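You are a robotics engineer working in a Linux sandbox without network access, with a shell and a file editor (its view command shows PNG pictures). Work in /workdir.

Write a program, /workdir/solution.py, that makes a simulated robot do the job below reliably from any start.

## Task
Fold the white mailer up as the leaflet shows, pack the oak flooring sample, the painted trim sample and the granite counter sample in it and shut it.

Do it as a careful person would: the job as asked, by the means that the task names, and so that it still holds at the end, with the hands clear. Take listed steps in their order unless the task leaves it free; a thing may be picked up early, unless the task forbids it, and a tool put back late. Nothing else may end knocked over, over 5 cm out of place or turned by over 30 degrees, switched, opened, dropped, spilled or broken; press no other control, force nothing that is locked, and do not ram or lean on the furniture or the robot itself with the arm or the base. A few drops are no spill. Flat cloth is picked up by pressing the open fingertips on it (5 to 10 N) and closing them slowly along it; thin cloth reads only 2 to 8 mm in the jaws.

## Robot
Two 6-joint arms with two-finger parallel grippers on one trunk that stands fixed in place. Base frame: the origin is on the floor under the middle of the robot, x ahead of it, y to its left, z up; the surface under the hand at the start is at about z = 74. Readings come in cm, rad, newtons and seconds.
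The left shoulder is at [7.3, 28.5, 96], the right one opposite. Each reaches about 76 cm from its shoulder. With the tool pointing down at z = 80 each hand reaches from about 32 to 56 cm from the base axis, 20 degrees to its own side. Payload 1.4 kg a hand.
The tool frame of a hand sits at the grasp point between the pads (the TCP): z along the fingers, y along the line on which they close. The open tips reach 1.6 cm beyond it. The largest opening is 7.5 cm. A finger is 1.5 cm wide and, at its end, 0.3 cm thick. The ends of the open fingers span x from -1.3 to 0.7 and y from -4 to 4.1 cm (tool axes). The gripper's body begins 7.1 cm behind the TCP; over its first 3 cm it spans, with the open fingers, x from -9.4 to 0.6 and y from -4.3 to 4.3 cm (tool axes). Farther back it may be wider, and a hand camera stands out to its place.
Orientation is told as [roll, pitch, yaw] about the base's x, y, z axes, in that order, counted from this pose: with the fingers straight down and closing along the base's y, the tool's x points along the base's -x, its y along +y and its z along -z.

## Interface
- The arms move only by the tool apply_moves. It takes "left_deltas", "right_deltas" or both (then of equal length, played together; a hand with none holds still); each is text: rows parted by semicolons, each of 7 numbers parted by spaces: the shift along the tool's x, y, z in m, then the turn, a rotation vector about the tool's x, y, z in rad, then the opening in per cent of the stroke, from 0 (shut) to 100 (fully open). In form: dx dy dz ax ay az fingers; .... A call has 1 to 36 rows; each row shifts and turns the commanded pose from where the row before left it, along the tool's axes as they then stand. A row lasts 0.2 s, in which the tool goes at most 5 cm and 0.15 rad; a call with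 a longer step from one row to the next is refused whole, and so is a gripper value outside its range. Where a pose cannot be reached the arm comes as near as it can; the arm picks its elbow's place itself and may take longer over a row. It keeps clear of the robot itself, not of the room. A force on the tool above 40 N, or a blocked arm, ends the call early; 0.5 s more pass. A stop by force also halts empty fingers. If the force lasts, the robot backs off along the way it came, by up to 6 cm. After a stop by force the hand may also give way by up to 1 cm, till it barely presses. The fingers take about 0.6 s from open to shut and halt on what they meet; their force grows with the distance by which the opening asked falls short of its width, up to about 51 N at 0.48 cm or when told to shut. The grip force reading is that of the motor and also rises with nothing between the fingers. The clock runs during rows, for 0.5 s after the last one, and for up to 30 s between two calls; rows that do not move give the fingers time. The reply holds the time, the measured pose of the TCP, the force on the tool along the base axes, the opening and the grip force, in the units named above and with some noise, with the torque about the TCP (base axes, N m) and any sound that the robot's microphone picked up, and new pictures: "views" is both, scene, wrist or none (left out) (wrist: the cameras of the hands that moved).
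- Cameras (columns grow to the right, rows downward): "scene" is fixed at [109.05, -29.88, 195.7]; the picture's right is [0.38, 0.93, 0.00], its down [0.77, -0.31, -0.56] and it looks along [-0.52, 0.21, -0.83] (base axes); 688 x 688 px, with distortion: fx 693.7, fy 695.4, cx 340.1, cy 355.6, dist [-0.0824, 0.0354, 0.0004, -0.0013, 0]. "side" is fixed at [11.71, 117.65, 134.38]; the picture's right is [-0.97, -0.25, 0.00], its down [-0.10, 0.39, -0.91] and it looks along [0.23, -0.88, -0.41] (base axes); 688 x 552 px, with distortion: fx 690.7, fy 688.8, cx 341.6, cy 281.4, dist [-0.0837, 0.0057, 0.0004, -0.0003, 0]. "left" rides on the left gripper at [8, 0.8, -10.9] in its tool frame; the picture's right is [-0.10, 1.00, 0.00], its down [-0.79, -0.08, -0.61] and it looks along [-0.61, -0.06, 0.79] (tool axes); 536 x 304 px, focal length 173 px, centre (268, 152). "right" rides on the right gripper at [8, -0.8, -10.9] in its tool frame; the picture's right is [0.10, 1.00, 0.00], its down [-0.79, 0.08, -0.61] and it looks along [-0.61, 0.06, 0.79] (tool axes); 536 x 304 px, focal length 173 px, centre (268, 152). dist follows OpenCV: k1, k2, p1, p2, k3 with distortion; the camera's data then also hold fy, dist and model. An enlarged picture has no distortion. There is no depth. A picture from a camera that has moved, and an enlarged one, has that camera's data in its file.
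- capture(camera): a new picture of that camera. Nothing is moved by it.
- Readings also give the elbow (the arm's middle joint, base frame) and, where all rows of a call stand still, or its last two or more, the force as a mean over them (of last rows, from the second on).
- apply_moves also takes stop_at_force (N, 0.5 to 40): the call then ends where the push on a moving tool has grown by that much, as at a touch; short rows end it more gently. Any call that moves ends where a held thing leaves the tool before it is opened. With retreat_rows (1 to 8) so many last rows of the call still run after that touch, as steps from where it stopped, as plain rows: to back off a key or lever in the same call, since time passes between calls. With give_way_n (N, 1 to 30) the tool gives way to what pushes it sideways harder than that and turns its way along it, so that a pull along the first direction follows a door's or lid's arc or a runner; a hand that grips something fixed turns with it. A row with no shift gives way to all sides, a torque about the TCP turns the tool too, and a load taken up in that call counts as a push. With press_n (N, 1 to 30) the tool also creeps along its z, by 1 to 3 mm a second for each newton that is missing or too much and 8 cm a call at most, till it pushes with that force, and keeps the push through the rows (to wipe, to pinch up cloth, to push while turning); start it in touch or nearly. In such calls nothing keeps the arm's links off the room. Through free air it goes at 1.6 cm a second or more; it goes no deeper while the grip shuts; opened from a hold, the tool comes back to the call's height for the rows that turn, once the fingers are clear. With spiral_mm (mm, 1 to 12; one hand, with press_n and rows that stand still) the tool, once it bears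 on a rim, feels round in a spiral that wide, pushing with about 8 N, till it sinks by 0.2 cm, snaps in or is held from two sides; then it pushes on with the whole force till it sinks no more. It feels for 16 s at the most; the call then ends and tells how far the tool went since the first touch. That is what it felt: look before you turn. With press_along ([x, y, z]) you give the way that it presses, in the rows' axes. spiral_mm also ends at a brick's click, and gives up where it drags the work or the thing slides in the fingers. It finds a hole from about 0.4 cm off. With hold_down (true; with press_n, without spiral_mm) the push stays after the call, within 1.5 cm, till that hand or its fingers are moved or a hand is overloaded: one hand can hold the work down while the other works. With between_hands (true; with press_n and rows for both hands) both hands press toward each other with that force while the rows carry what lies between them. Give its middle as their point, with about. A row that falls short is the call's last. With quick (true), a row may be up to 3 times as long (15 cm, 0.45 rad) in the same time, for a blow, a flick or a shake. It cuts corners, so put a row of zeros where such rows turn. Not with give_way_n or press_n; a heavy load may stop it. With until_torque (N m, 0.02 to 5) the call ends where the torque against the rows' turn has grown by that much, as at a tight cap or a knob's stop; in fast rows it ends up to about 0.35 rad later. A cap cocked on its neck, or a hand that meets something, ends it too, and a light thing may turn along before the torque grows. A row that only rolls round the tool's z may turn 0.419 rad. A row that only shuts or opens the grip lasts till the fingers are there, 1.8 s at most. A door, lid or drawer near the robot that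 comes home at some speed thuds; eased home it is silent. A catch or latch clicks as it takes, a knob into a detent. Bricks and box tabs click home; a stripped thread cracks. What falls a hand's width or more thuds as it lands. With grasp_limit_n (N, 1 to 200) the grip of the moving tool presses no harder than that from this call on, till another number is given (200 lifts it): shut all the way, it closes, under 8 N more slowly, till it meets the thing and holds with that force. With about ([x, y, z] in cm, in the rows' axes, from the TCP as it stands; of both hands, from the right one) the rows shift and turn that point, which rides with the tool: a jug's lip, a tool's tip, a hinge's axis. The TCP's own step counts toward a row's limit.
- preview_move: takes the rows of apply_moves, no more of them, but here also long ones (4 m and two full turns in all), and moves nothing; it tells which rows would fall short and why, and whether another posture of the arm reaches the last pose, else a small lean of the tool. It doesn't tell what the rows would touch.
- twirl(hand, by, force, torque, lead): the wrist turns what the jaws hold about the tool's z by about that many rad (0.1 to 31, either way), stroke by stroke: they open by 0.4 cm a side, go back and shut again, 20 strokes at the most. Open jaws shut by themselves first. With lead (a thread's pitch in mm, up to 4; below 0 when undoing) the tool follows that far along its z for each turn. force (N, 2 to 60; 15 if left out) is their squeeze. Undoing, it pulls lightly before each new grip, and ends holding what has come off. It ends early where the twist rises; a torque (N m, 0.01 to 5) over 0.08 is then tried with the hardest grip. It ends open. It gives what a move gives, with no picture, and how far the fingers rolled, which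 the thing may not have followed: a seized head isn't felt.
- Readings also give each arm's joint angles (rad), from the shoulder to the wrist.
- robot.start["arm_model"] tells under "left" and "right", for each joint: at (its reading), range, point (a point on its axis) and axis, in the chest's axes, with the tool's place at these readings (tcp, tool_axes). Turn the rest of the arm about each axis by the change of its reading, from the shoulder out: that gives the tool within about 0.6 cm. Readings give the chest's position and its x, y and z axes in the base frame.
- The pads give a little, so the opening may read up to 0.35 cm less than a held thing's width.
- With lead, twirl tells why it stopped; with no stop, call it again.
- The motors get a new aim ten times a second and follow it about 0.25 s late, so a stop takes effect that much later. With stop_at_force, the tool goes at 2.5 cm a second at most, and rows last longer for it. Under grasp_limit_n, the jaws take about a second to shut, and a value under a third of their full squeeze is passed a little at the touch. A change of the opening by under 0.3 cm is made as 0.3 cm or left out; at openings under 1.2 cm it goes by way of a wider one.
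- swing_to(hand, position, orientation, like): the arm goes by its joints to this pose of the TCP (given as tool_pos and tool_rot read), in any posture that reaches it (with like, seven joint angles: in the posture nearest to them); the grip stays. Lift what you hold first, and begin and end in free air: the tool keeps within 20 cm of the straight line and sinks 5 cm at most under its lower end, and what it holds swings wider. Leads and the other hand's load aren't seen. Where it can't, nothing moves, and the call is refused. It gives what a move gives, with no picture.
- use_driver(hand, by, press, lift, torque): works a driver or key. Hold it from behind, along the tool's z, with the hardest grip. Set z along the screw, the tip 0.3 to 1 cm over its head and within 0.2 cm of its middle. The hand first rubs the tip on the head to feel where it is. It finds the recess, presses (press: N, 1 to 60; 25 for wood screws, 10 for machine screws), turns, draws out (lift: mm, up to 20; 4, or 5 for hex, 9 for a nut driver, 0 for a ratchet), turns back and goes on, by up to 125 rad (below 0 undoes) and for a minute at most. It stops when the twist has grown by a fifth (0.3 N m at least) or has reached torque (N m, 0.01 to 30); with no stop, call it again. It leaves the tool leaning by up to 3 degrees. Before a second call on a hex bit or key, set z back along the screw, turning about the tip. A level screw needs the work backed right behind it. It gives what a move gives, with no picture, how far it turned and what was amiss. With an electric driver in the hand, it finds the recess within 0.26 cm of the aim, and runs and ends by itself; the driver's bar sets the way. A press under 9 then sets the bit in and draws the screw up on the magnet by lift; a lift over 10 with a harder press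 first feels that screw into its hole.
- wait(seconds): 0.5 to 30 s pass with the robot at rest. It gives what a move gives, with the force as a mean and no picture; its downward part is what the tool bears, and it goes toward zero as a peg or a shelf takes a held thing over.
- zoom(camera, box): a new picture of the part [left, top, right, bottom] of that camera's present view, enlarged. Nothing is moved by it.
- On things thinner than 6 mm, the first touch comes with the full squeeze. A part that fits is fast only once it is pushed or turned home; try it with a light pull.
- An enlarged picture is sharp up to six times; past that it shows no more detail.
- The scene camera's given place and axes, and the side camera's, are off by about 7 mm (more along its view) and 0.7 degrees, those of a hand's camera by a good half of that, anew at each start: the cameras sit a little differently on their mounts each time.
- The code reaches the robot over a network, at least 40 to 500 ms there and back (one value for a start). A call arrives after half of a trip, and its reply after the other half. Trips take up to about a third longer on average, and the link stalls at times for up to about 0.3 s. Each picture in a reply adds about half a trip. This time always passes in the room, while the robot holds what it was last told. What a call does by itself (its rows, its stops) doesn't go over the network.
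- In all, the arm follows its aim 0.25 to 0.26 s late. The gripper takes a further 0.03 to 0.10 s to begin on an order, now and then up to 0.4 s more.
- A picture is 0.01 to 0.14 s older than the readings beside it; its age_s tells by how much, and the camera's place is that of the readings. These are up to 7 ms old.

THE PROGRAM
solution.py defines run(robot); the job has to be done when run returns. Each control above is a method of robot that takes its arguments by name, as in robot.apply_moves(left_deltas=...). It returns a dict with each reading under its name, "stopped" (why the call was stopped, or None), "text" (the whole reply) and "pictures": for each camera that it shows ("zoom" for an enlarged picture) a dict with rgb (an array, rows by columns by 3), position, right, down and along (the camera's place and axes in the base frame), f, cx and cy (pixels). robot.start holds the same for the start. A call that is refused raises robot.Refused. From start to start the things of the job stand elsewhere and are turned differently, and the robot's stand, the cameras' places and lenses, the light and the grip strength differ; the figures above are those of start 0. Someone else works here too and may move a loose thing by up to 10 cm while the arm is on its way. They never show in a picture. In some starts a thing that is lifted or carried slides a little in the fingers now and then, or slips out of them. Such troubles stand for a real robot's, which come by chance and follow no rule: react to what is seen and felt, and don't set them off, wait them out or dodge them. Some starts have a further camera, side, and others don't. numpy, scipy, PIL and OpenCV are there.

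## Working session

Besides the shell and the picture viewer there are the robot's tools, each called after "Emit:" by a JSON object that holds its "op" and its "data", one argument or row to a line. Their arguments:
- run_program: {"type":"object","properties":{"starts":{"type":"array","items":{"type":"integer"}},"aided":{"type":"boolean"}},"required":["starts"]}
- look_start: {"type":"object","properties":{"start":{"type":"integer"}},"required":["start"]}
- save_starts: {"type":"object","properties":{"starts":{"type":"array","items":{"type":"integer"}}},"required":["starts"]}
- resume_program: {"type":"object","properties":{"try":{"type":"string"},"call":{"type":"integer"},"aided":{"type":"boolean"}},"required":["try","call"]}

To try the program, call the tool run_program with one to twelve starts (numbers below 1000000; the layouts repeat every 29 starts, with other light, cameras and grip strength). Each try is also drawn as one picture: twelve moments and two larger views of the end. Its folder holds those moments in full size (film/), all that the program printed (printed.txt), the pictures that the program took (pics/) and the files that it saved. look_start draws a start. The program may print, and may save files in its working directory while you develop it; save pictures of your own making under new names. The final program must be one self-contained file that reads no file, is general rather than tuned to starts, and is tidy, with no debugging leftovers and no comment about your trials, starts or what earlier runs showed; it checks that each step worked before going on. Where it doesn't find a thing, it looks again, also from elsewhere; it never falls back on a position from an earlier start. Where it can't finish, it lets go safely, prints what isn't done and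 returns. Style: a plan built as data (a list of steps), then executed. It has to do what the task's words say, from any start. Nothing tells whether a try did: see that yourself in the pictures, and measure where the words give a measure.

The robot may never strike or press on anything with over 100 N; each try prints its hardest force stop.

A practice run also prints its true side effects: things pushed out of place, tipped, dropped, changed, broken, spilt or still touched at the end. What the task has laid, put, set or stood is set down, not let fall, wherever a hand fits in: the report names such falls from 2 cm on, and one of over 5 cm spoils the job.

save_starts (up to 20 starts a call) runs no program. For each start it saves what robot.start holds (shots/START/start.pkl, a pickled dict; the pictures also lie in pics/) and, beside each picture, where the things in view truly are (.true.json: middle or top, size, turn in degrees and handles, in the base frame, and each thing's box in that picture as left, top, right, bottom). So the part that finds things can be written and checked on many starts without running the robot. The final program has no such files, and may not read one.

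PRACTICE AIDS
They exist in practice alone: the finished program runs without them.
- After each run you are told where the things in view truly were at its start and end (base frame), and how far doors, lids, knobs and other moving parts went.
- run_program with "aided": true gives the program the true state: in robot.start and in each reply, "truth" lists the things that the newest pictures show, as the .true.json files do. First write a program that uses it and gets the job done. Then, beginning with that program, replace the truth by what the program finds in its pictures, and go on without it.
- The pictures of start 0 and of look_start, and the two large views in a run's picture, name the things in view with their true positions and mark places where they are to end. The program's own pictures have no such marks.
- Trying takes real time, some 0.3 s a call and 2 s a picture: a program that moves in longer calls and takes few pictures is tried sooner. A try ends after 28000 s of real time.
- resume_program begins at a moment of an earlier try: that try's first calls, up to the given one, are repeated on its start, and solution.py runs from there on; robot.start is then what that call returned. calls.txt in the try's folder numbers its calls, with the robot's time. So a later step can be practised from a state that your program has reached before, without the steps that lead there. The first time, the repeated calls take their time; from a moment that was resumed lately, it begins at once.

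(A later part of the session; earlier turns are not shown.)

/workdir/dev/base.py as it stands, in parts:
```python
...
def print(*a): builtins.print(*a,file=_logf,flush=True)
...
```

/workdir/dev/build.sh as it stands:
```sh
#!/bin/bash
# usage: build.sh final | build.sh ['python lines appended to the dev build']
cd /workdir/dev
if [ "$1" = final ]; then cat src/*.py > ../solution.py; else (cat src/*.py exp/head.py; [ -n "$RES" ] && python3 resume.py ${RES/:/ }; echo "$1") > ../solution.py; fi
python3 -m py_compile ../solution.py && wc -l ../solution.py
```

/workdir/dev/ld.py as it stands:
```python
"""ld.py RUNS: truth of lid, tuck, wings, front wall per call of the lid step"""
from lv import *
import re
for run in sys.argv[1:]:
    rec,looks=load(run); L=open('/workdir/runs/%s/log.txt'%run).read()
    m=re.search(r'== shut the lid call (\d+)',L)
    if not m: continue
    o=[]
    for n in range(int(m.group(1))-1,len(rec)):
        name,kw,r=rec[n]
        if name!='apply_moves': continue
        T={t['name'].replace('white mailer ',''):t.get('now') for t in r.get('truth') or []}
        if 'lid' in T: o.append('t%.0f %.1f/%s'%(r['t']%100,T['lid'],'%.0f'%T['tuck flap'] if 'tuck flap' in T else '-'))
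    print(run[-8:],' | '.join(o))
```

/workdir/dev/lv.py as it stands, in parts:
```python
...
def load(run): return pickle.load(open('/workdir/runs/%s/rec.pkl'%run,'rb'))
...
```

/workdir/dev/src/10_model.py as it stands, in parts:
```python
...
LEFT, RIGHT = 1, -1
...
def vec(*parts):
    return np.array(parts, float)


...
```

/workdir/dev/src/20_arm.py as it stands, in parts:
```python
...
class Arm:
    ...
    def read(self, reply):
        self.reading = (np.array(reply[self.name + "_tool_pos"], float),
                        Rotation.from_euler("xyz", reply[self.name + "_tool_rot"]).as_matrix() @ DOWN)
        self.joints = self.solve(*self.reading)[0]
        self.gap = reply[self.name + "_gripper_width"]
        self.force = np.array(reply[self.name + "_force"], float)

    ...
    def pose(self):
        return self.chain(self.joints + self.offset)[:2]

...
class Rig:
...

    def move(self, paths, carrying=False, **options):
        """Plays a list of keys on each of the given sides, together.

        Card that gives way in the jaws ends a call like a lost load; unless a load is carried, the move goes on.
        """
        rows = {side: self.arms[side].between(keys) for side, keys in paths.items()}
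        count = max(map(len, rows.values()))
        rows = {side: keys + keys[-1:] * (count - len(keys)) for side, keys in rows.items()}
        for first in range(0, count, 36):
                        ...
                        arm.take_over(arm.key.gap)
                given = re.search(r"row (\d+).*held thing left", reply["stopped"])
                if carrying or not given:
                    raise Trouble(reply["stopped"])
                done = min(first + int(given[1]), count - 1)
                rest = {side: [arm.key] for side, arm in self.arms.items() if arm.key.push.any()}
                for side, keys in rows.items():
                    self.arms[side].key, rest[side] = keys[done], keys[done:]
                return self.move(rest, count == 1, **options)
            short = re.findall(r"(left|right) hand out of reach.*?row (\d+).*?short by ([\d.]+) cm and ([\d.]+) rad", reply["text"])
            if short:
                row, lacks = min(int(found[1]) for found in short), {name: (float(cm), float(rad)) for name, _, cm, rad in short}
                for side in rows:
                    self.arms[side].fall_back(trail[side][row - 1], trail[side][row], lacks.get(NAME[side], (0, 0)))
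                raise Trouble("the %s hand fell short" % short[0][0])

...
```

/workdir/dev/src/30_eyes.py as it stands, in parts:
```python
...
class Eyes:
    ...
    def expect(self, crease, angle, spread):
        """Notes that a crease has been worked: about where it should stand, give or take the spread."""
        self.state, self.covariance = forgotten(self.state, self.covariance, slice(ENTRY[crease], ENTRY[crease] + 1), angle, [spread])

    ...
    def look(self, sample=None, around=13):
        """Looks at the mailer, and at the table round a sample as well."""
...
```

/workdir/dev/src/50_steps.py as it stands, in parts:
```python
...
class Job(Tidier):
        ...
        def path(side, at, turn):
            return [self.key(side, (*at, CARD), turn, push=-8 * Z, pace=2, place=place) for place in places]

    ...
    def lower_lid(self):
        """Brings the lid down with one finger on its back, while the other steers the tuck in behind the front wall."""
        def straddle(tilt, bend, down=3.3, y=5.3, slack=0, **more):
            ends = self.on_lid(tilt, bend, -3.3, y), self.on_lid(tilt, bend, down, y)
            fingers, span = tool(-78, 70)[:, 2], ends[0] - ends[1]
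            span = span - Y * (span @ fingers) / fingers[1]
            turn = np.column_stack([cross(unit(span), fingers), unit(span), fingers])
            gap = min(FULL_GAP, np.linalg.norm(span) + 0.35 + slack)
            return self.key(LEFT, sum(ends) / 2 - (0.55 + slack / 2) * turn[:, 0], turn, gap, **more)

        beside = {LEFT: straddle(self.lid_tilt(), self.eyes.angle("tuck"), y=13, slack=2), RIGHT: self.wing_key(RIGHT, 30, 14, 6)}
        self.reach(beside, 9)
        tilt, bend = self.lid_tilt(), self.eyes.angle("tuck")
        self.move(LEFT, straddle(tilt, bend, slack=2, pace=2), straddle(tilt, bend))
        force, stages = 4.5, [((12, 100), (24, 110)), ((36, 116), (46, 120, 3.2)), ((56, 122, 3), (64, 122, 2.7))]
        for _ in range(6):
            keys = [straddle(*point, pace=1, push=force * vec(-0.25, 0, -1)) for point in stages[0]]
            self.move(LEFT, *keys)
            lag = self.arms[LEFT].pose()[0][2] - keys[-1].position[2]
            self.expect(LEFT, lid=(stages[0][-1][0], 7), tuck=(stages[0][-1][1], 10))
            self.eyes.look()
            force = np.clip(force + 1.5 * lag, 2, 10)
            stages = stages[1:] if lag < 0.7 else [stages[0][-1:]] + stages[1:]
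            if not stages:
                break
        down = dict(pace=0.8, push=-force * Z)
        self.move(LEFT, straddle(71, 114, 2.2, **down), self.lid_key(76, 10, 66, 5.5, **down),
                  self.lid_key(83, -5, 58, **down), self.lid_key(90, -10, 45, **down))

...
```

```bash
cd /workdir/dev; python3 ld.py 054_start132 054_start131 054_start133 054_start134 054_start136 054_start138 054_start139 054_start140 054_start141 054_start142 054_start143 | cut -c1-420; python3 - <<'E'
from lv import *
rec,looks=load('054_start132')
for n in range(340,356):
    name,kw,r=rec[n]
    if name=='apply_moves': print(n,[ (k,len(v.split(';'))) for k,v in kw.items() if 'deltas' in k],r['left_gripper_width'],r['left_gripper_force'],r['left_force'],r['stopped'],[x.split()[-1] for x in kw['left_deltas'].split(';')])
E
grep -c "left the tool" ../runs/054_start*/log.txt
```

```text
start132 t100 -1.3/81 | t2 1.6/82 | t4 18.1/126 | t7 37.4/135 | t10 65.5/134 | t11 64.5/131 | t12 59.5/128 | t15 33.7/81 | t17 33.7/81 | t21 33.7/81 | t24 36.7/86 | t26 49.4/104 | t30 56.4/99 | t33 71.9/81 | t37 82.3/74 | t45 85.6/59 | t50 52.9/65 | t67 52.9/65 | t69 57.5/68 | t72 59.8/80 | t75 66.5/81 | t78 77.6/82 | t82 82.5/73 | t90 85.4/61 | t95 53.2/65 | t5 53.2/65 | t13 53.2/65 | t16 55.3/71 | t19 58.3/82 | t24
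start131 t76 -1.3/73 | t78 0.8/73 | t81 30.4/116 | t84 38.7/135 | t85 44.2/132 | t88 65.0/132 | t92 91.5/88 | t0 91.5/88 | t6 91.5/88
start133 t84 -1.3/83 | t87 2.0/83 | t88 19.7/125 | t91 40.3/134 | t93 59.6/135 | t96 91.4/88 | t4 91.5/88 | t10 91.5/88
start134 t8 -1.3/85 | t11 2.0/87 | t13 22.4/124 | t16 44.5/132 | t19 57.8/135 | t20 68.0/132 | t23 91.5/88 | t31 91.5/88 | t37 91.5/88
start136 t7 -1.2/77 | t10 1.5/77 | t12 25.3/116 | t14 43.8/131 | t16 62.1/133 | t19 91.4/88 | t27 91.5/88 | t32 91.5/88
start138 t62 -1.2/80 | t64 1.4/82 | t66 22.4/123 | t68 42.9/133 | t70 63.2/134 | t73 89.9/90 | t81 91.5/88 | t87 91.5/88
start139 t50 -1.1/77 | t53 1.6/77 | t55 26.3/116 | t57 43.8/130 | t59 51.3/134 | t60 68.6/128 | t63 91.5/88 | t71 91.5/88 | t77 91.5/88
start140 t14 -1.3/82 | t19 2.4/82 | t21 25.2/119 | t26 45.7/131 | t30 63.9/134 | t36 91.0/89 | t44 91.5/88 | t50 91.5/88
start141 t71 -1.3/82 | t74 1.5/82 | t76 19.8/123 | t78 41.6/133 | t81 56.3/134 | t82 65.9/131 | t85 91.5/88 | t93 91.5/88 | t99 91.5/88
start142 t90 -1.3/81 | t93 1.7/81 | t95 22.6/120 | t98 39.9/132 | t100 59.5/133 | t3 90.7/89 | t11 91.5/88 | t17 91.5/88
start143 t89 -1.3/79 | t92 1.3/79 | t94 26.9/115 | t96 51.0/115 | t97 48.8/113 | t98 47.6/112 | t100 72.6/108 | t3 89.5/90 | t11 91.5/88 | t16 91.5/88
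340 [('left_deltas', 5)] 5.84 0.2 [3.2, -0.5, 0.5] None ['100.0', '100.0', '100.0', '100.0', '77.9']
341 [('left_deltas', 6)] 4.14 2.0 [2.5, 0.9, 4.9] None ['73.5', '69.2', '64.8', '62.2', '59.7', '57.1']
345 [('left_deltas', 5)] 3.54 6.5 [2.1, 1.4, 4.0] None ['55.4', '53.8', '52.1', '50.2', '48.3']
349 [('left_deltas', 4)] 3.31 4.0 [0.7, 0.3, 0.4] stopped in row 4 (left hand): the held thing left the tool; the commanded pose is now the measured one ['46.9', '45.6', '44.9', '44.1']
350 [('left_deltas', 1)] 3.33 4.2 [1.0, 0.5, 2.3] stopped in row 1 (left hand): the held thing left the tool; the commanded pose is now the measured one ['44.1']
351 [('left_deltas', 1)] 3.29 1.1 [-1.3, 0.6, 0.2] stopped in row 1 (left hand): the held thing left the tool; the commanded pose is now the measured one ['44.1']
353 [('left_deltas', 6)] 5.77 0.1 [-1.2, -1.7, -2.8] None ['44.1', '77.2', '77.2', '77.2', '77.2', '77.2']
../runs/054_start131/log.txt:2
../runs/054_start132/log.txt:4
../runs/054_start133/log.txt:2
../runs/054_start134/log.txt:1
../runs/054_start136/log.txt:0
../runs/054_start137/log.txt:0
../runs/054_start138/log.txt:0
../runs/054_start139/log.txt:1
../runs/054_start140/log.txt:0
../runs/054_start141/log.txt:1
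../runs/054_start142/log.txt:0
../runs/054_start143/log.txt:2Traceback (most recent call last):
  File "<stdin>", line 5, in <module>
KeyError: 'left_deltas'
```

```bash
cd /workdir/dev; python3 - <<'E'
p='src/20_arm.py'; s=open(p).read()
s=s.replace("def move(self, paths, carrying=False, **options):","def move(self, paths, carrying=False, repeats=3, **options):")
s=s.replace("return self.move(rest, count == 1, **options)","return self.move(rest, repeats=repeats - (count == 1), **options) if repeats else None")
open(p,'w').write(s)
p='src/50_steps.py'; s=open(p).read()
old=s[s.index("        force, stages = 4.5, [((12, 100)"):s.index("        down = dict(pace=0.8, push=-force * Z)")]
new='''        path = [(max(goal, tilt + goal / 8), *rest) for goal, *rest in (
            (12, 100), (24, 110), (36, 116), (46, 120, 3.2), (56, 122, 3), (64, 122, 2.7))]
        force, stages = 4.5 - max(0, tilt) / 15, [path[:2], path[2:4], path[4:]]
        for _ in range(6):
            keys = [straddle(*point, pace=1, push=force * vec(-0.25, 0, -1)) for point in stages[0]]
            self.move(LEFT, *keys)
            lag = self.arms[LEFT].pose()[0][2] - keys[-1].position[2]
            self.expect(LEFT, lid=(stages[0][-1][0], 7), tuck=(stages[0][-1][1], 10))
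            self.eyes.look()
            force = np.clip(force + 1.5 * lag, min(force, 2), 10)
            stages = stages[1:] if lag < 0.7 else [stages[0][-1:]] + stages[1:]
            if not stages:
                break
'''
s=s.replace(old,new); open(p,'w').write(s)
E
cat resume.py; RES=054_start132:358 ./build.sh "TRIES=2"; ls ../runs | tail -3
```

```text
"""resume.py RUN CALL: prints the line that holds the program's own state at that call"""
import sys,pickle,base64,zlib
S=pickle.load(open('/workdir/runs/%s/states.pkl'%sys.argv[1],'rb'))
print('import base64, zlib; STATE = zlib.decompress(base64.b64decode(%r))'%base64.b64encode(zlib.compress(S[int(sys.argv[2])])))
1973 ../solution.py
054_start141
054_start142
054_start143
```

Emit:
{"op": "resume_program", "data": {
  "try": "054_start132",
  "call": 358,
  "aided": true
}}

```text
start 132: the program ran to its end; ended at 554 s after 25 calls; force stops 0; side effects: none; picture: runs/055_start132/film.png
truly, at the start (base frame, cm): white mailer middle [44.5, 0.7, 74.1], turned -103.0 degrees; oak flooring sample middle [55.9, 37.4, 74.8], turned -149.0 degrees; white mailer inside top [44.9, 0.6, 74.3], turned -103.0 degrees; painted trim sample middle [55.5, -35.0, 74.8], turned 136.0 degrees; granite counter sample middle [68.4, -23.4, 74.8], turned 175.0 degrees; white mailer left front ear middle [38.5, 13.8, 74.1], turned to -0.0 degrees (shut 90.0, open 0.0); white mailer front wall middle [35.8, 2.7, 74.1], turned to 0.0 degrees (shut 90.0, open 0.0); white mailer right front ear middle [33.4, -8.4, 74.1], turned to -0.0 degrees (shut 90.0, open 0.0); white mailer right wall top middle [40.8, -15.6, 74.1], turned to 0.0 degrees (shut 90.0, open 0.0); white mailer right inner wall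 middle [39.9, -19.3, 74.1], turned to 0.0 degrees (shut 90.0, open 0.0); white mailer left outer wall middle [47.4, 13.3, 74.1], turned to -0.0 degrees (shut 90.0, open 0.0); white mailer right outer wall middle [41.6, -11.8, 74.1], turned to -0.0 degrees (shut 90.0, open 0.0); white mailer left wall top middle [48.3, 17.1, 74.1], turned to 0.0 degrees (shut 90.0, open 0.0); white mailer left inner wall middle [49.2, 20.8, 74.1], turned to 0.0 degrees (shut 90.0, open 0.0); white mailer right back ear middle [50.6, -12.3, 74.1], turned to 0.0 degrees (shut 90.0, open 0.0); white mailer left back ear middle [55.7, 9.8, 74.1], turned to 0.0 degrees (shut 90.0, open 0.0)
truly, at the end (base frame, cm): white mailer middle [38.1, 0.2, 74.1], turned -92.0 degrees; oak flooring sample middle [39.2, 0.1, 75.1], turned 88.0 degrees; white mailer inside top [38.5, 0.2, 74.3], turned -92.0 degrees; painted trim sample middle [39.2, 0.5, 76.7], turned -92.0 degrees; granite counter sample middle [39.3, 0.5, 78.3], turned -91.0 degrees; white mailer left wall top middle [38.4, 9.2, 81.3], turned to 89.7 degrees (shut 90.0, open 0.0); white mailer left front ear middle [35.4, 9.3, 77.6], turned to 89.5 degrees (shut 90.0, open 0.0); white mailer right wall top middle [37.8, -8.8, 81.3], turned to 89.2 degrees (shut 90.0, open 0.0); white mailer left outer wall middle [38.5, 9.5, 77.7], turned to 89.6 degrees (shut 90.0, open 0.0); white mailer right front ear middle [34.7, -8.7, 77.6], turned to 89.5 degrees (shut 90.0, open 0.0); white mailer right outer wall middle [37.8, -9.2, 77.7], turned to 89.6 degrees (shut 90.0, open 0.0); white mailer left inner wall middle [38.4, 8.8, 77.8], turned to 89.7 degrees (shut 90.0, open 0.0); white mailer left lid wing middle [38.6, 8.4, 78.4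], turned to 89.2 degrees (shut 90.0, open 0.0); white mailer right inner wall middle [37.8, -8.4, 77.8], turned to 90.2 degrees (shut 90.0, open 0.0); white mailer right lid wing middle [38.0, -7.8, 78.4], turned to 94.7 degrees (shut 90.0, open 0.0); white mailer left back ear middle [41.4, 9.1, 77.5], turned to 89.5 degrees (shut 90.0, open 0.0)
truly, parts that move: white mailer left front ear turns from 90 (shut) to 0 (open) degrees: -0 at the start, -69.3 to 90 on the way, 89.5 at the end; white mailer front wall turns from 90 (shut) to 0 (open) degrees: 0 at the start, 0 to 158.7 on the way, 89.3 at the end; white mailer right front ear turns from 90 (shut) to 0 (open) degrees: -0 at the start, -69.3 to 90.1 on the way, 89.5 at the end; white mailer right wall top turns from 90 (shut) to 0 (open) degrees: 0 at the start, 0 to 90.6 on the way, 89.2 at the end; white mailer right inner wall turns from 90 (shut) to 0 (open) degrees: 0 at the start, 0 to 133.4 on the way, 90.2 at the end; white mailer left outer wall turns from 90 (shut) to 0 (open) degrees: -0 at the start, -0 to 90.4 on the way, 89.6 at the end; white mailer right outer wall turns from 90 (shut) to 0 (open) degrees: -0 at the start, -5 to 90.4 on the way, 89.6 at the end; white mailer left wall top turns from 90 (shut) to 0 (open) degrees: 0 at the start, 0 to 90.9 on the way, 89.7 at the end
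```

```bash
cd /workdir/dev; cut -c1-200 ../runs/055_start132/log.txt; cat ../runs/055_start132/printed.txt; python3 ld.py 055_start132; cat e.py
```

```text
== shut the lid call 0 t518
  L0 c4 t521 reach<lower_lid q0.78 [38.   0.2 -2.8] d [-0.2 -0.2  0.2]
  L1 c9 t525 lower_lid<shut_lid q0.84 [38.   0.1 -3.4] d [-0.2 -0.3 -0.4] lid=50(51) tuck=106(103)
  L2 c13 t528 lower_lid<shut_lid q0.76 [38.   0.1 -3.2] d [-0.1 -0.3 -0.2] tuck=123(123) rw=102
     call 14 stopped in row 4 (left hand): the held thing left the tool; the commanded pose is now the measured one
  L3 c18 t532 lower_lid<shut_lid q0.74 [37.9  0.  -2.5] d [-0.2 -0.2 -0.5] lid=62(64)
  L4 c25 t553 shut_lid q0.86 [38.   0.  -2.2] d [-0.1 -0.2 -0.2] lid=89 tuck=86 rw=102(95)
END t553 calls 25
start132 t21 33.7/81 | t24 36.9/86 | t25 51.1/103 | t28 53.8/120 | t31 64.2/127 | t32 63.6/125 | t36 86.6/93 | t43 91.5/88 | t49 91.5/88
"""end state of runs: e.py RUNPREFIX"""
import sys,glob,pickle,re
for d in sorted(glob.glob('/workdir/runs/%s*'%sys.argv[1])):
    try: rec,looks=pickle.load(open(d+'/rec.pkl','rb'))
    except Exception as e: print(d,e); continue
    T={}
    for n,(name,kw,r) in enumerate(rec):
        for t in r.get('truth') or []: T[t['name'].replace('white mailer ','')]=(n,t)
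    print(d[14:],len(rec),{k:(n,t.get('now')) for k,(n,t) in T.items() if k in('lid','tuck flap','back wall','front wall','left lid wing','right lid wing')})
    print('    ',[l[:150] for l in open(d+'/log.txt').read().split('\n')[-3:-2]])
```

```bash
cd /workdir/dev; RES=054_start132:389 ./build.sh "TRIES=3"
```

```text
1973 ../solution.py
```

Emit:
{"op": "resume_program", "data": {
  "try": "054_start132",
  "call": 389,
  "aided": true
}}

```text
start 132: the program ran to its end; ended at 707 s after 86 calls; force stops 0; side effects: none; picture: runs/056_start132/film.png
truly, at the start (base frame, cm): white mailer middle [44.5, 0.7, 74.1], turned -103.0 degrees; oak flooring sample middle [55.9, 37.4, 74.8], turned -149.0 degrees; white mailer inside top [44.9, 0.6, 74.3], turned -103.0 degrees; painted trim sample middle [55.5, -35.0, 74.8], turned 136.0 degrees; granite counter sample middle [68.4, -23.4, 74.8], turned 175.0 degrees; white mailer left front ear middle [38.5, 13.8, 74.1], turned to -0.0 degrees (shut 90.0, open 0.0); white mailer front wall middle [35.8, 2.7, 74.1], turned to 0.0 degrees (shut 90.0, open 0.0); white mailer right front ear middle [33.4, -8.4, 74.1], turned to -0.0 degrees (shut 90.0, open 0.0); white mailer right wall top middle [40.8, -15.6, 74.1], turned to 0.0 degrees (shut 90.0, open 0.0); white mailer right inner wall middle [39.9, -19.3, 74.1], turned to 0.0 degrees (shut 90.0, open 0.0); white mailer left outer wall middle [47.4, 13.3, 74.1], turned to -0.0 degrees (shut 90.0, open 0.0); white mailer right outer wall middle [41.6, -11.8, 74.1], turned to -0.0 degrees (shut 90.0, open 0.0); white mailer left wall top middle [48.3, 17.1, 74.1], turned to 0.0 degrees (shut 90.0, open 0.0); white mailer left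 inner wall middle [49.2, 20.8, 74.1], turned to 0.0 degrees (shut 90.0, open 0.0); white mailer right back ear middle [50.6, -12.3, 74.1], turned to 0.0 degrees (shut 90.0, open 0.0); white mailer left back ear middle [55.7, 9.8, 74.1], turned to 0.0 degrees (shut 90.0, open 0.0)
truly, at the end (base frame, cm): white mailer middle [45.7, -4.4, 74.1], turned -122.0 degrees; oak flooring sample middle [46.2, -4.8, 75.1], turned 59.0 degrees; white mailer inside top [46.1, -4.6, 74.3], turned -122.0 degrees; painted trim sample middle [46.4, -4.4, 76.7], turned -121.0 degrees; granite counter sample middle [46.5, -4.4, 78.3], turned -120.0 degrees; white mailer right wall top middle [41.0, -12.1, 81.3], turned to 89.0 degrees (shut 90.0, open 0.0); white mailer right lid wing middle [41.1, -10.9, 82.1], turned to 94.7 degrees (shut 90.0, open 0.0); white mailer right outer wall middle [40.8, -12.3, 77.7], turned to 89.6 degrees (shut 90.0, open 0.0); white mailer right inner wall middle [41.2, -11.7, 77.8], turned to 90.4 degrees (shut 90.0, open 0.0); white mailer left front ear middle [48.0, 4.8, 77.5], turned to 89.5 degrees (shut 90.0, open 0.0); white mailer tuck flap middle [40.6, -1.2, 85.8], turned to 64.7 degrees (shut 90.0, open 0.0); white mailer left lid wing middle [49.7, 2.9, 82.1], turned to 89.1 degrees (shut 90.0, open 0.0); white mailer left wall top middle [50.5, 3.3, 81.3], turned to 89.5 degrees (shut 90.0, open 0.0); white mailer left outer wall middle [50.7, 3.6, 77.7], turned to 89.6 degrees (shut 90.0, open 0.0); white mailer front wall middle [41.2, -1.6, 77.7], turned to 90.8 degrees (shut 90.0, open 0.0); white mailer lid middle [46.6, -4.9, 84.3], turned to 53.4 degrees (shut 90.0, open 0.0)
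truly, parts that move: white mailer left front ear turns from 90 (shut) to 0 (open) degrees: -0 at the start, -0 to 89.5 on the way, 89.5 at the end; white mailer front wall turns from 90 (shut) to 0 (open) degrees: 0 at the start, 0 to 91.1 on the way, 90.8 at the end; white mailer right front ear turns from 90 (shut) to 0 (open) degrees: -0 at the start, -0 to 89.5 on the way, 89.5 at the end; white mailer right wall top turns from 90 (shut) to 0 (open) degrees: 0 at the start, 0 to 89.2 on the way, 89 at the end; white mailer right inner wall turns from 90 (shut) to 0 (open) degrees: 0 at the start, 0 to 90.4 on the way, 90.4 at the end; white mailer left outer wall turns from 90 (shut) to 0 (open) degrees: -0 at the start, -0 to 89.6 on the way, 89.6 at the end; white mailer right outer wall turns from 90 (shut) to 0 (open) degrees: -0 at the start, -0 to 89.6 on the way, 89.6 at the end; white mailer left wall top turns from 90 (shut) to 0 (open) degrees: 0 at the start, 0 to 89.8 on the way, 89.5 at the end
```

```bash
cd /workdir/dev; cut -c1-200 ../runs/056_start132/log.txt; python3 ld.py 056_start132
```

```text
== shut the lid call 0 t562
  L0 c4 t566 reach<lower_lid q0.78 [39.9 -1.2 -8.5] d [-0.2 -0.2 -0.5]
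  L1 c9 t571 lower_lid<shut_lid q0.74 [ 40.5  -1.2 -11. ] d [-0.1 -0.1 -1. ] lid=67(69) tuck=108(91)
  L2 c13 t574 lower_lid<shut_lid q0.70 [ 41.8  -1.8 -15.6] d [-0.1 -0.2 -0.6]
  L3 c17 t578 lower_lid<shut_lid q0.67 [ 42.8  -2.3 -21.1] d [-0.4 -0.2 -1.1] tuck=124(87)
  L4 c24 t600 shut_lid q0.89 [ 43.5  -2.4 -23. ] d [ 0.  -0.2 -1. ] lid=52(53) tuck=65(65) lwt=88(90) cpu 2.8
  TROUBLE the lid springs up @ shut_lid call 24 | l tip [-25.2  29.6  16.2] gap 7.50 F [ 0.9 -0.3  0.4] | r tip [ 3.3 38.5 16.5] gap 7.38 F [ 3.1 -1.4  0.2]
     call 25 every row is in reach
     call 27 every row is in reach
  L5 c31 t608 back_off q0.89 [ 43.5  -2.4 -23. ] d [ 0.  -0.2 -1. ]
== shut the lid attempt 1 call 31 t608
  L6 c35 t614 reach<lower_lid q0.67 [ 43.5  -2.4 -22.9] d [ 0.  -0.2 -0.9]
  L7 c40 t620 lower_lid<shut_lid q0.75 [ 43.7  -2.5 -24. ] d [-0.1 -0.2 -1. ] lid=66(69) tuck=94(90)
  L8 c44 t624 lower_lid<shut_lid q0.60 [ 44.5  -2.9 -27.2] d [-0.  -0.2 -1.2] fw=78(91) tuck=120(91) cpu 3.0
  L9 c48 t630 lower_lid<shut_lid q0.66 [ 45.3  -3.4 -31.2] d [-0.1 -0.2 -0.2]
  L10 c55 t653 shut_lid q0.88 [ 45.6  -3.4 -32.2] d [ 0.1 -0.2 -1.2] fw=90(91) lid=52(53) tuck=65(65) cpu 3.7
  TROUBLE the lid springs up @ shut_lid call 55 | l tip [-29.   25.2  16.2] gap 7.50 F [0.1 0.2 0.9] | r tip [10.  37.3 16.4] gap 7.38 F [-0.4  0.7 -1.3]
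     call 56 every row is in reach
     call 58 every row is in reach
  L11 c62 t662 back_off q0.88 [ 45.5  -3.4 -32.1] d [-0.  -0.2 -1.1] rw=102(95)
== shut the lid attempt 2 call 62 t662
  L12 c66 t669 reach<lower_lid q0.81 [ 45.5  -3.4 -31.9] d [ 0.  -0.2 -0.9]
  L13 c71 t674 lower_lid<shut_lid q0.53 LOST [ 45.2  -4.1 -29.9] d [-0.1 -0.2  0.1] lid=66(68) tuck=114(87)
  L14 c75 t678 lower_lid<shut_lid q0.57 [ 45.2  -4.1 -30. ] d [-0.2 -0.2 -0. ]
  L15 c79 t683 lower_lid<shut_lid q0.53 LOST [ 45.6  -4.7 -32. ] d [-0.1 -0.3  0. ] lid=72(74) cpu 2.7
  L16 c86 t706 shut_lid q0.89 [ 45.8  -4.6 -32.8] d [ 0.1 -0.2 -0.8] lid=52(53) tuck=65(65) cpu 3.4
  TROUBLE the lid springs up @ shut_lid call 86 | l tip [-29.9  25.   16.1] gap 7.50 F [3.5 1.6 1.9] | r tip [10.1 37.  15.8] gap 7.31 F [-0.6  0.5  0.1]
GAVE UP
END t706 calls 86
start132 t66 52.9/65 | t70 56.5/70 | t71 69.1/91 | t74 67.8/88 | t78 70.9/87 | t83 81.5/76 | t91 85.5/60 | t96 53.3/65 | t0 53.3/65 | t6 53.3/65 | t8 53.3/65 | t14 53.3/65 | t18 56.2/67 | t20 69.1/90 | t24 70.9/91 | t30 71.8/91 | t35 82.0/75 | t43 83.9/64 | t49 53.3/65 | t53 53.3/65 | t60 53.3/65 | t62 53.3/65 | t69 53.3/65 | t72 55.5/73 | t74 68.0/87 | t78 72.4/89 | t83 73.9/88 | t89 82.4/74 | t97 83.0/64 | t2 53.4/65 | t6 53.4/65
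```

```bash
cd /workdir/dev; ./build.sh "TRIES=5"; rm -rf ../bak/src_057; cp -r src ../bak/src_057
```

```text
1972 ../solution.py
```

Emit:
{"op": "run_program", "data": {
  "starts": [144,145,146,147,148,149,150,151,152,153,154,155],
  "aided": true
}}

```text
start 144: the program ran to its end; ended at 761 s after 455 calls; force stops 0; side effects: none; picture: runs/057_start144/film.png
truly, at the start (base frame, cm): white mailer middle [34.7, -6.1, 74.1], turned -115.0 degrees; oak flooring sample middle [43.5, 27.8, 74.8], turned -19.0 degrees; white mailer inside top [35.1, -6.2, 74.3], turned -115.0 degrees; painted trim sample middle [48.1, -52.7, 74.8], turned -165.0 degrees; granite counter sample middle [55.3, -31.8, 74.8], turned 76.0 degrees; white mailer right wall top middle [27.7, -21.3, 74.1], turned to 0.0 degrees (shut 90.0, open 0.0); white mailer left front ear middle [31.4, 8.0, 74.1], turned to -0.0 degrees (shut 90.0, open 0.0); white mailer right outer wall middle [29.3, -17.8, 74.1], turned to -0.0 degrees (shut 90.0, open 0.0); white mailer right back ear middle [37.9, -20.1, 74.1], turned to 0.0 degrees (shut 90.0, open 0.0); white mailer front wall middle [26.6, -2.3, 74.1], turned to 0.0 degrees (shut 90.0, open 0.0); white mailer right inner wall middle [26.1, -24.8, 74.1], turned to 0.0 degrees (shut 90.0, open 0.0); white mailer left outer wall middle [40.1, 5.7, 74.1], turned to -0.0 degrees (shut 90.0, open 0.0); white mailer right lid wing middle [46.3, -23.3, 74.1], turned to 0.0 degrees (shut 90.0, open 0.0); white mailer right front ear middle [21.9, -12.7, 74.1], turned to -0.0 degrees (shut 90.0, open 0.0); white mailer left wall top middle [41.7, 9.2, 74.1], turned to 0.0 degrees (shut 90.0, open 0.0); white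 mailer back wall middle [42.8, -9.8, 74.1], turned to -0.0 degrees (shut 90.0, open 0.0)
truly, at the end (base frame, cm): white mailer middle [40.1, -0.4, 74.1], turned -104.0 degrees; oak flooring sample middle [40.9, -1.0, 75.1], turned -100.0 degrees; white mailer inside top [40.5, -0.5, 74.3], turned -104.0 degrees; painted trim sample middle [41.0, 1.4, 76.7], turned -100.0 degrees; granite counter sample middle [39.4, -1.2, 78.3], turned 77.0 degrees; white mailer right wall top middle [38.0, -9.2, 81.3], turned to 88.8 degrees (shut 90.0, open 0.0); white mailer right lid wing middle [37.8, -8.1, 82.0], turned to 93.3 degrees (shut 90.0, open 0.0); white mailer left front ear middle [39.4, 9.1, 77.5], turned to 89.5 degrees (shut 90.0, open 0.0); white mailer left wall top middle [42.2, 8.4, 81.3], turned to 86.9 degrees (shut 90.0, open 0.0); white mailer right outer wall middle [37.9, -9.5, 77.7], turned to 89.6 degrees (shut 90.0, open 0.0); white mailer left lid wing middle [41.5, 7.5, 82.0], turned to 93.7 degrees (shut 90.0, open 0.0); white mailer right front ear middle [35.1, -8.5, 77.5], turned to 89.5 degrees (shut 90.0, open 0.0); white mailer right inner wall middle [38.1, -8.8, 77.8], turned to 90.6 degrees (shut 90.0, open 0.0); white mailer right back ear middle [40.9, -9.8, 77.5], turned to 89.5 degrees (shut 90.0, open 0.0); white mailer left outer wall middle [42.3, 8.7, 77.7], turned to 89.6 degrees (shut 90.0, open 0.0); white mailer left inner wall middle [42.1, 8.0, 77.8], turned to 92.5 degrees (shut 90.0, open 0.0)
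truly, parts that move: white mailer right wall top turns from 90 (shut) to 0 (open) degrees: 0 at the start, 0 to 90.2 on the way, 88.8 at the end; white mailer left front ear turns from 90 (shut) to 0 (open) degrees: -0 at the start, -70.4 to 90 on the way, 89.5 at the end; white mailer right outer wall turns from 90 (shut) to 0 (open) degrees: -0 at the start, -6 to 90.4 on the way, 89.6 at the end; white mailer right back ear turns from 90 (shut) to 0 (open) degrees: 0 at the start, 0 to 92.7 on the way, 89.5 at the end; white mailer front wall turns from 90 (shut) to 0 (open) degrees: 0 at the start, 0 to 158.9 on the way, 90.8 at the end; white mailer right inner wall turns from 90 (shut) to 0 (open) degrees: 0 at the start, 0 to 129.7 on the way, 90.6 at the end; white mailer left outer wall turns from 90 (shut) to 0 (open) degrees: -0 at the start, -0 to 90.4 on the way, 89.6 at the end; white mailer right lid wing turns from 90 (shut) to 0 (open) degrees: 0 at the start, -1.5 to 172 on the way, 93.3 at the end
The mailer is folded, packed and shut.

start 145: the program ran to its end; ended at 350 s after 249 calls; force stops 1, the hardest at 42 N; side effects: none; picture: runs/057_start145/film.png
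truly, at the start (base frame, cm): white mailer middle [31.9, -15.1, 74.1], turned -69.0 degrees; oak flooring sample middle [43.6, 31.4, 74.8], turned 80.0 degrees; white mailer inside top [32.3, -15.0, 74.3], turned -69.0 degrees; painted trim sample middle [50.5, -41.7, 74.8], turned 10.0 degrees; granite counter sample middle [28.6, -39.9, 74.8], turned 11.0 degrees; white mailer left wall top middle [25.8, 0.5, 74.1], turned to 0.0 degrees (shut 90.0, open 0.0); white mailer left outer wall middle [27.2, -3.1, 74.1], turned to -0.0 degrees (shut 90.0, open 0.0); white mailer left inner wall middle [24.4, 4.1, 74.1], turned to 0.0 degrees (shut 90.0, open 0.0); white mailer left back ear middle [36.0, -1.3, 74.1], turned to 0.0 degrees (shut 90.0, open 0.0); white mailer left front ear middle [19.6, -7.7, 74.1], turned to -0.0 degrees (shut 90.0, open 0.0); white mailer right front ear middle [27.8, -28.9, 74.1], turned to -0.0 degrees (shut 90.0, open 0.0); white mailer right outer wall middle [36.6, -27.1, 74.1], turned to -0.0 degrees (shut 90.0, open 0.0); white mailer right wall top middle [38.0, -30.7, 74.1], turned to 0.0 degrees (shut 90.0, open 0.0); white mailer right inner wall middle [39.4, -34.3, 74.1], turned to 0.0 degrees (shut 90.0, open 0.0); white mailer left lid wing middle [44.5, 1.4, 74.1], turned to 0.0 degrees (shut 90.0, open 0.0); white mailer back wall middle [40.3, -11.9, 74.1], turned to -0.0 degrees (shut 90.0, open 0.0)
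truly, at the end (base frame, cm): white mailer middle [35.3, -7.8, 74.3], turned -75.0 degrees; oak flooring sample middle [43.6, 31.4, 74.8], turned 80.0 degrees; white mailer inside top [35.7, -7.7, 74.4], turned -75.0 degrees; painted trim sample middle [50.5, -41.7, 74.8], turned 10.0 degrees; granite counter sample middle [28.8, -44.6, 74.8], turned 0.0 degrees; white mailer right inner wall middle [40.5, -26.7, 76.7], turned to 34.3 degrees (shut 90.0, open 0.0); white mailer right wall top middle [39.8, -24.0, 74.2], turned to 11.1 degrees (shut 90.0, open 0.0); white mailer right front ear middle [35.0, -17.4, 77.7], turned to 83.4 degrees (shut 90.0, open 0.0); white mailer right outer wall middle [38.8, -20.2, 74.3], turned to -2.3 degrees (shut 90.0, open 0.0); white mailer front wall middle [30.3, -9.1, 77.8], turned to 92.5 degrees (shut 90.0, open 0.0); white mailer right back ear middle [43.6, -14.7, 78.5], turned to 92.2 degrees (shut 90.0, open 0.0)
truly, parts that move: white mailer left wall top turns from 90 (shut) to 0 (open) degrees: 0 at the start, 0 to 73.9 on the way, 29.7 at the end; white mailer left outer wall turns from 90 (shut) to 0 (open) degrees: -0 at the start, -0 to 90.4 on the way, 49.6 at the end; white mailer left inner wall turns from 90 (shut) to 0 (open) degrees: 0 at the start, 0 to 25.1 on the way, 11.3 at the end; white mailer left back ear turns from 90 (shut) to 0 (open) degrees: 0 at the start, 0 to 94.7 on the way, 92.2 at the end; white mailer left front ear turns from 90 (shut) to 0 (open) degrees: -0 at the start, -74.3 to 90.1 on the way, 89.9 at the end; white mailer right front ear turns from 90 (shut) to 0 (open) degrees: -0 at the start, -74.3 to 87.1 on the way, 83.4 at the end; white mailer right outer wall turns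 from 90 (shut) to 0 (open) degrees: -0 at the start, -4.9 to 0.1 on the way, -2.3 at the end; white mailer right wall top turns from 90 (shut) to 0 (open) degrees: 0 at the start, 0 to 12.4 on the way, 11.1 at the end
Could not roll the left side over and lock it: stopped in row 6 (left hand): the arm was blocked (arm near the other arm); the commanded pose is now the measured one. Not done: roll the left side over and lock it; roll the right side over and lock it; stand the box free; pack the oak flooring sample; pack the painted trim sample; pack the granite counter sample; fold the tuck; fold the wings; shut the lid.

start 146: the program ran to its end; ended at 540 s after 397 calls; force stops 0; side effects: none; picture: runs/057_start146/film.png
truly, at the start (base frame, cm): white mailer middle [27.4, -9.0, 74.1], turned -66.0 degrees; oak flooring sample middle [46.3, 24.0, 74.8], turned -123.0 degrees; white mailer inside top [27.7, -8.8, 74.3], turned -66.0 degrees; painted trim sample middle [50.2, -25.7, 74.8], turned -15.0 degrees; granite counter sample middle [32.2, -36.4, 74.8], turned 12.0 degrees; white mailer right inner wall middle [35.6, -27.8, 74.1], turned to 0.0 degrees (shut 90.0, open 0.0); white mailer right wall top middle [34.1, -24.3, 74.1], turned to 0.0 degrees (shut 90.0, open 0.0); white mailer right outer wall middle [32.5, -20.8, 74.1], turned to -0.0 degrees (shut 90.0, open 0.0); white mailer right back ear middle [40.0, -15.9, 74.1], turned to 0.0 degrees (shut 90.0, open 0.0); white mailer right front ear middle [23.9, -22.9, 74.1], turned to -0.0 degrees (shut 90.0, open 0.0); white mailer left back ear middle [30.9, 5.0, 74.1], turned to 0.0 degrees (shut 90.0, open 0.0); white mailer left outer wall middle [22.2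, 2.9, 74.1], turned to -0.0 degrees (shut 90.0, open 0.0); white mailer left wall top middle [20.7, 6.4, 74.1], turned to 0.0 degrees (shut 90.0, open 0.0); white mailer left inner wall middle [19.1, 9.9, 74.1], turned to 0.0 degrees (shut 90.0, open 0.0); white mailer right lid wing middle [47.9, -11.8, 74.1], turned to 0.0 degrees (shut 90.0, open 0.0); white mailer left lid wing middle [39.3, 8.0, 74.1], turned to 0.0 degrees (shut 90.0, open 0.0)
truly, at the end (base frame, cm): white mailer middle [38.8, 0.6, 74.1], turned -91.0 degrees; oak flooring sample middle [39.7, 0.8, 75.1], turned 86.0 degrees; white mailer inside top [39.2, 0.6, 74.3], turned -91.0 degrees; painted trim sample middle [39.5, 0.7, 76.7], turned 88.0 degrees; granite counter sample middle [39.6, 0.0, 78.3], turned 89.0 degrees; white mailer left wall top middle [38.9, 9.6, 81.3], turned to 83.1 degrees (shut 90.0, open 0.0); white mailer right wall top middle [38.7, -8.4, 81.3], turned to 89.5 degrees (shut 90.0, open 0.0); white mailer left front ear middle [35.9, 9.6, 77.6], turned to 89.5 degrees (shut 90.0, open 0.0); white mailer right front ear middle [35.6, -8.4, 77.6], turned to 89.5 degrees (shut 90.0, open 0.0); white mailer left outer wall middle [38.9, 9.9, 77.7], turned to 89.7 degrees (shut 90.0, open 0.0); white mailer right outer wall middle [38.7, -8.8, 77.7], turned to 89.6 degrees (shut 90.0, open 0.0); white mailer left inner wall middle [38.9, 9.2, 77.8], turned to 96.2 degrees (shut 90.0, open 0.0); white mailer right inner wall middle [38.7, -8.1, 77.8], turned to 89.9 degrees (shut 90.0, open 0.0); white mailer left lid wing middle [39.1, 8.7, 78.4], turned to 91.7 degrees (shut 90.0, open 0.0); white mailer right lid wing middle [38.9, -7.4, 78.4], turned to 94.1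 degrees (shut 90.0, open 0.0); white mailer right back ear middle [41.6, -8.5, 77.5], turned to 89.5 degrees (shut 90.0, open 0.0)
truly, parts that move: white mailer right inner wall turns from 90 (shut) to 0 (open) degrees: 0 at the start, 0 to 127.8 on the way, 89.9 at the end; white mailer right wall top turns from 90 (shut) to 0 (open) degrees: 0 at the start, 0 to 90.9 on the way, 89.5 at the end; white mailer right outer wall turns from 90 (shut) to 0 (open) degrees: -0 at the start, -6.2 to 90.4 on the way, 89.6 at the end; white mailer right back ear turns from 90 (shut) to 0 (open) degrees: 0 at the start, 0 to 92.6 on the way, 89.5 at the end; white mailer right front ear turns from 90 (shut) to 0 (open) degrees: -0 at the start, -70.8 to 90 on the way, 89.5 at the end; white mailer left back ear turns from 90 (shut) to 0 (open) degrees: 0 at the start, 0 to 90 on the way, 89.5 at the end; white mailer left outer wall turns from 90 (shut) to 0 (open) degrees: -0 at the start, -0 to 90.4 on the way, 89.7 at the end; white mailer left wall top turns from 90 (shut) to 0 (open) degrees: 0 at the start, 0 to 84.5 on the way, 83.1 at the end
The mailer is folded, packed and shut.

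start 147: the program ran to its end; ended at 625 s after 415 calls; force stops 0; side effects: none; picture: runs/057_start147/film.png
truly, at the start (base frame, cm): white mailer middle [28.7, -6.6, 74.1], turned -86.0 degrees; oak flooring sample middle [36.5, 26.0, 74.8], turned -110.0 degrees; white mailer inside top [29.1, -6.6, 74.3], turned -86.0 degrees; painted trim sample middle [53.6, -32.1, 74.8], turned 125.0 degrees; granite counter sample middle [46.9, -44.0, 74.8], turned -121.0 degrees; white mailer right inner wall middle [30.1, -27.2, 74.1], turned to 0.0 degrees (shut 90.0, open 0.0); white mailer right wall top middle [29.8, -23.4, 74.1], turned to 0.0 degrees (shut 90.0, open 0.0); white mailer left outer wall middle [27.8, 6.3, 74.1], turned to -0.0 degrees (shut 90.0, open 0.0); white mailer left wall top middle [27.6, 10.1, 74.1], turned to 0.0 degrees (shut 90.0, open 0.0); white mailer left front ear middle [19.1, 4.2, 74.1], turned to -0.0 degrees (shut 90.0, open 0.0); white mailer right outer wall middle [29.5, -19.5, 74.1], turned to -0.0 degrees (shut 90.0, open 0.0); white mailer left back ear middle [36.7, 5.4, 74.1], turned to 0.0 degrees (shut 90.0, open 0.0); white mailer left inner wall middle [27.3, 14.0, 74.1], turned to 0.0 degrees (shut 90.0, open 0.0); white mailer right back ear middle [38.2, -17.4, 74.1], turned to 0.0 degrees (shut 90.0, open 0.0); white mailer front wall middle [19.8, -7.2, 74.1], turned to 0.0 degrees (shut 90.0, open 0.0); white mailer back wall middle [37.6, -6.0, 74.1], turned to -0.0 degrees (shut 90.0, open 0.0)
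truly, at the end (base frame, cm): white mailer middle [36.5, -3.6, 74.1], turned -90.0 degrees; oak flooring sample middle [37.4, -3.5, 75.1], turned 91.0 degrees; white mailer inside top [36.9, -3.6, 74.3], turned -90.0 degrees; painted trim sample middle [37.1, -4.2, 76.7], turned -89.0 degrees; granite counter sample middle [37.0, -4.1, 78.3], turned -90.0 degrees; white mailer left wall top middle [36.6, 5.4, 81.2], turned to 90.9 degrees (shut 90.0, open 0.0); white mailer right wall top middle [36.5, -12.6, 81.3], turned to 88.3 degrees (shut 90.0, open 0.0); white mailer left front ear middle [33.5, 5.4, 77.6], turned to 89.5 degrees (shut 90.0, open 0.0); white mailer right front ear middle [33.5, -12.6, 77.6], turned to 89.5 degrees (shut 90.0, open 0.0); white mailer left outer wall middle [36.6, 5.7, 77.7], turned to 89.6 degrees (shut 90.0, open 0.0); white mailer right outer wall middle [36.5, -13.0, 77.7], turned to 89.6 degrees (shut 90.0, open 0.0); white mailer left inner wall middle [36.6, 5.0, 77.7], turned to 88.5 degrees (shut 90.0, open 0.0); white mailer left lid wing middle [36.8, 4.4, 78.4], turned to 94.0 degrees (shut 90.0, open 0.0); white mailer right inner wall middle [36.5, -12.3, 77.8], turned to 91.2 degrees (shut 90.0, open 0.0); white mailer right lid wing middle [36.7, -11.6, 78.4], turned to 93.9 degrees (shut 90.0, open 0.0); white mailer left back ear middle [39.5, 5.4, 77.5], turned to 89.5 degrees (shut 90.0, open 0.0)
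truly, parts that move: white mailer right inner wall turns from 90 (shut) to 0 (open) degrees: 0 at the start, 0 to 129.6 on the way, 91.2 at the end; white mailer right wall top turns from 90 (shut) to 0 (open) degrees: 0 at the start, 0 to 89.6 on the way, 88.3 at the end; white mailer left outer wall turns from 90 (shut) to 0 (open) degrees: -0 at the start, -0 to 90.3 on the way, 89.6 at the end; white mailer left wall top turns from 90 (shut) to 0 (open) degrees: 0 at the start, 0 to 99.3 on the way, 90.9 at the end; white mailer left front ear turns from 90 (shut) to 0 (open) degrees: -0 at the start, -49 to 90 on the way, 89.5 at the end; white mailer right outer wall turns from 90 (shut) to 0 (open) degrees: -0 at the start, -3.8 to 90.4 on the way, 89.6 at the end; white mailer left back ear turns from 90 (shut) to 0 (open) degrees: 0 at the start, 0 to 90.8 on the way, 89.5 at the end; white mailer left inner wall turns from 90 (shut) to 0 (open) degrees: 0 at the start, 0 to 109.7 on the way, 88.5 at the end
The mailer is folded, packed and shut.

start 148: the program ran to its end; ended at 568 s after 406 calls; force stops 0; side effects: none; picture: runs/057_start148/film.png
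truly, at the start (base frame, cm): white mailer middle [29.7, 3.5, 74.1], turned -92.0 degrees; oak flooring sample middle [41.1, 31.3, 74.8], turned -123.0 degrees; white mailer inside top [30.1, 3.4, 74.3], turned -92.0 degrees; painted trim sample middle [37.7, -40.0, 74.8], turned -87.0 degrees; granite counter sample middle [48.5, -20.7, 74.8], turned 174.0 degrees; white mailer left outer wall middle [30.2, 16.4, 74.1], turned to -0.0 degrees (shut 90.0, open 0.0); white mailer left back ear middle [39.0, 14.5, 74.1], turned to 0.0 degrees (shut 90.0, open 0.0); white mailer back wall middle [38.6, 3.1, 74.1], turned to -0.0 degrees (shut 90.0, open 0.0); white mailer left wall top middle [30.4, 20.2, 74.1], turned to 0.0 degrees (shut 90.0, open 0.0); white mailer left front ear middle [21.4, 15.2, 74.1], turned to -0.0 degrees (shut 90.0, open 0.0); white mailer front wall middle [20.8, 3.8, 74.1], turned to 0.0 degrees (shut 90.0, open 0.0); white mailer left inner wall middle [30.5, 24.1, 74.1], turned to 0.0 degrees (shut 90.0, open 0.0); white mailer right inner wall middle [28.8, -17.1, 74.1], turned to 0.0 degrees (shut 90.0, open 0.0); white mailer left lid wing middle [47.8, 13.5, 74.1], turned to 0.0 degrees (shut 90.0, open 0.0); white mailer lid middle [47.4, 2.7, 74.1], turned to -0.0 degrees (shut 90.0, open 0.0); white mailer right wall top middle [29.0, -13.3, 74.1], turned to 0.0 degrees (shut 90.0, open 0.0)
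truly, at the end (base frame, cm): white mailer middle [39.1, 1.0, 74.1], turned -94.0 degrees; oak flooring sample middle [40.1, 1.1, 75.1], turned 85.0 degrees; white mailer inside top [39.5, 1.0, 74.3], turned -94.0 degrees; painted trim sample middle [39.5, 1.1, 76.7], turned 86.0 degrees; granite counter sample middle [39.1, 1.1, 78.3], turned -94.0 degrees; white mailer left wall top middle [39.8, 10.0, 81.3], turned to 86.9 degrees (shut 90.0, open 0.0); white mailer right wall top middle [38.4, -7.9, 81.3], turned to 84.7 degrees (shut 90.0, open 0.0); white mailer left front ear middle [36.7, 10.3, 77.6], turned to 89.5 degrees (shut 90.0, open 0.0); white mailer right front ear middle [35.3, -7.7, 77.6], turned to 89.5 degrees (shut 90.0, open 0.0); white mailer left outer wall middle [39.8, 10.4, 77.7], turned to 89.6 degrees (shut 90.0, open 0.0); white mailer right outer wall middle [38.3, -8.3, 77.7], turned to 89.6 degrees (shut 90.0, open 0.0); white mailer left inner wall middle [39.7, 9.7, 77.8], turned to 92.5 degrees (shut 90.0, open 0.0); white mailer right inner wall middle [38.4, -7.6, 77.8], turned to 94.7 degrees (shut 90.0, open 0.0); white mailer left lid wing middle [39.9, 9.0, 78.4], turned to 94.6 degrees (shut 90.0, open 0.0); white mailer right lid wing middle [38.6, -6.9, 78.4], turned to 95.6 degrees (shut 90.0, open 0.0); white mailer right back ear middle [41.3, -8.2, 77.5], turned to 89.5 degrees (shut 90.0, open 0.0)
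truly, parts that move: white mailer left outer wall turns from 90 (shut) to 0 (open) degrees: -0 at the start, -0 to 90.4 on the way, 89.6 at the end; white mailer left back ear turns from 90 (shut) to 0 (open) degrees: 0 at the start, 0 to 91.3 on the way, 89.5 at the end; white mailer back wall turns from 90 (shut) to 0 (open) degrees: -0 at the start, -0.2 to 91.1 on the way, 91 at the end; white mailer left wall top turns from 90 (shut) to 0 (open) degrees: 0 at the start, 0 to 88.3 on the way, 86.9 at the end; white mailer left front ear turns from 90 (shut) to 0 (open) degrees: -0 at the start, -68.8 to 90 on the way, 89.5 at the end; white mailer front wall turns from 90 (shut) to 0 (open) degrees: 0 at the start, 0 to 158.4 on the way, 89.3 at the end; white mailer left inner wall turns from 90 (shut) to 0 (open) degrees: 0 at the start, 0 to 131.8 on the way, 92.5 at the end; white mailer right inner wall turns from 90 (shut) to 0 (open) degrees: 0 at the start, 0 to 131.9 on the way, 94.7 at the end
The mailer is folded, packed and shut.

start 149: the program ran to its end; ended at 678 s after 472 calls; force stops 0; side effects: none; picture: runs/057_start149/film.png
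truly, at the start (base frame, cm): white mailer middle [31.4, -7.4, 74.1], turned -97.0 degrees; oak flooring sample middle [32.7, 26.5, 74.8], turned -154.0 degrees; white mailer inside top [31.8, -7.4, 74.3], turned -97.0 degrees; painted trim sample middle [50.1, -46.2, 74.8], turned -136.0 degrees; granite counter sample middle [27.5, -42.5, 74.8], turned 122.0 degrees; white mailer left front ear middle [24.0, 5.0, 74.1], turned to -0.0 degrees (shut 90.0, open 0.0); white mailer front wall middle [22.5, -6.3, 74.1], turned to 0.0 degrees (shut 90.0, open 0.0); white mailer left outer wall middle [32.9, 5.4, 74.1], turned to -0.0 degrees (shut 90.0, open 0.0); white mailer left wall top middle [33.4, 9.3, 74.1], turned to 0.0 degrees (shut 90.0, open 0.0); white mailer right wall top middle [29.4, -24.1, 74.1], turned to 0.0 degrees (shut 90.0, open 0.0); white mailer right inner wall middle [28.9, -27.9, 74.1], turned to 0.0 degrees (shut 90.0, open 0.0); white mailer left back ear middle [41.5, 2.9, 74.1], turned to 0.0 degrees (shut 90.0, open 0.0); white mailer left inner wall middle [33.9, 13.1, 74.1], turned to 0.0 degrees (shut 90.0, open 0.0); white mailer back wall middle [40.3, -8.5, 74.1], turned to -0.0 degrees (shut 90.0, open 0.0); white mailer right outer wall middle [29.9, -20.2, 74.1], turned to -0.0 degrees (shut 90.0, open 0.0); white mailer right front ear middle [21.3, -17.7, 74.1], turned to -0.0 degrees (shut 90.0, open 0.0)
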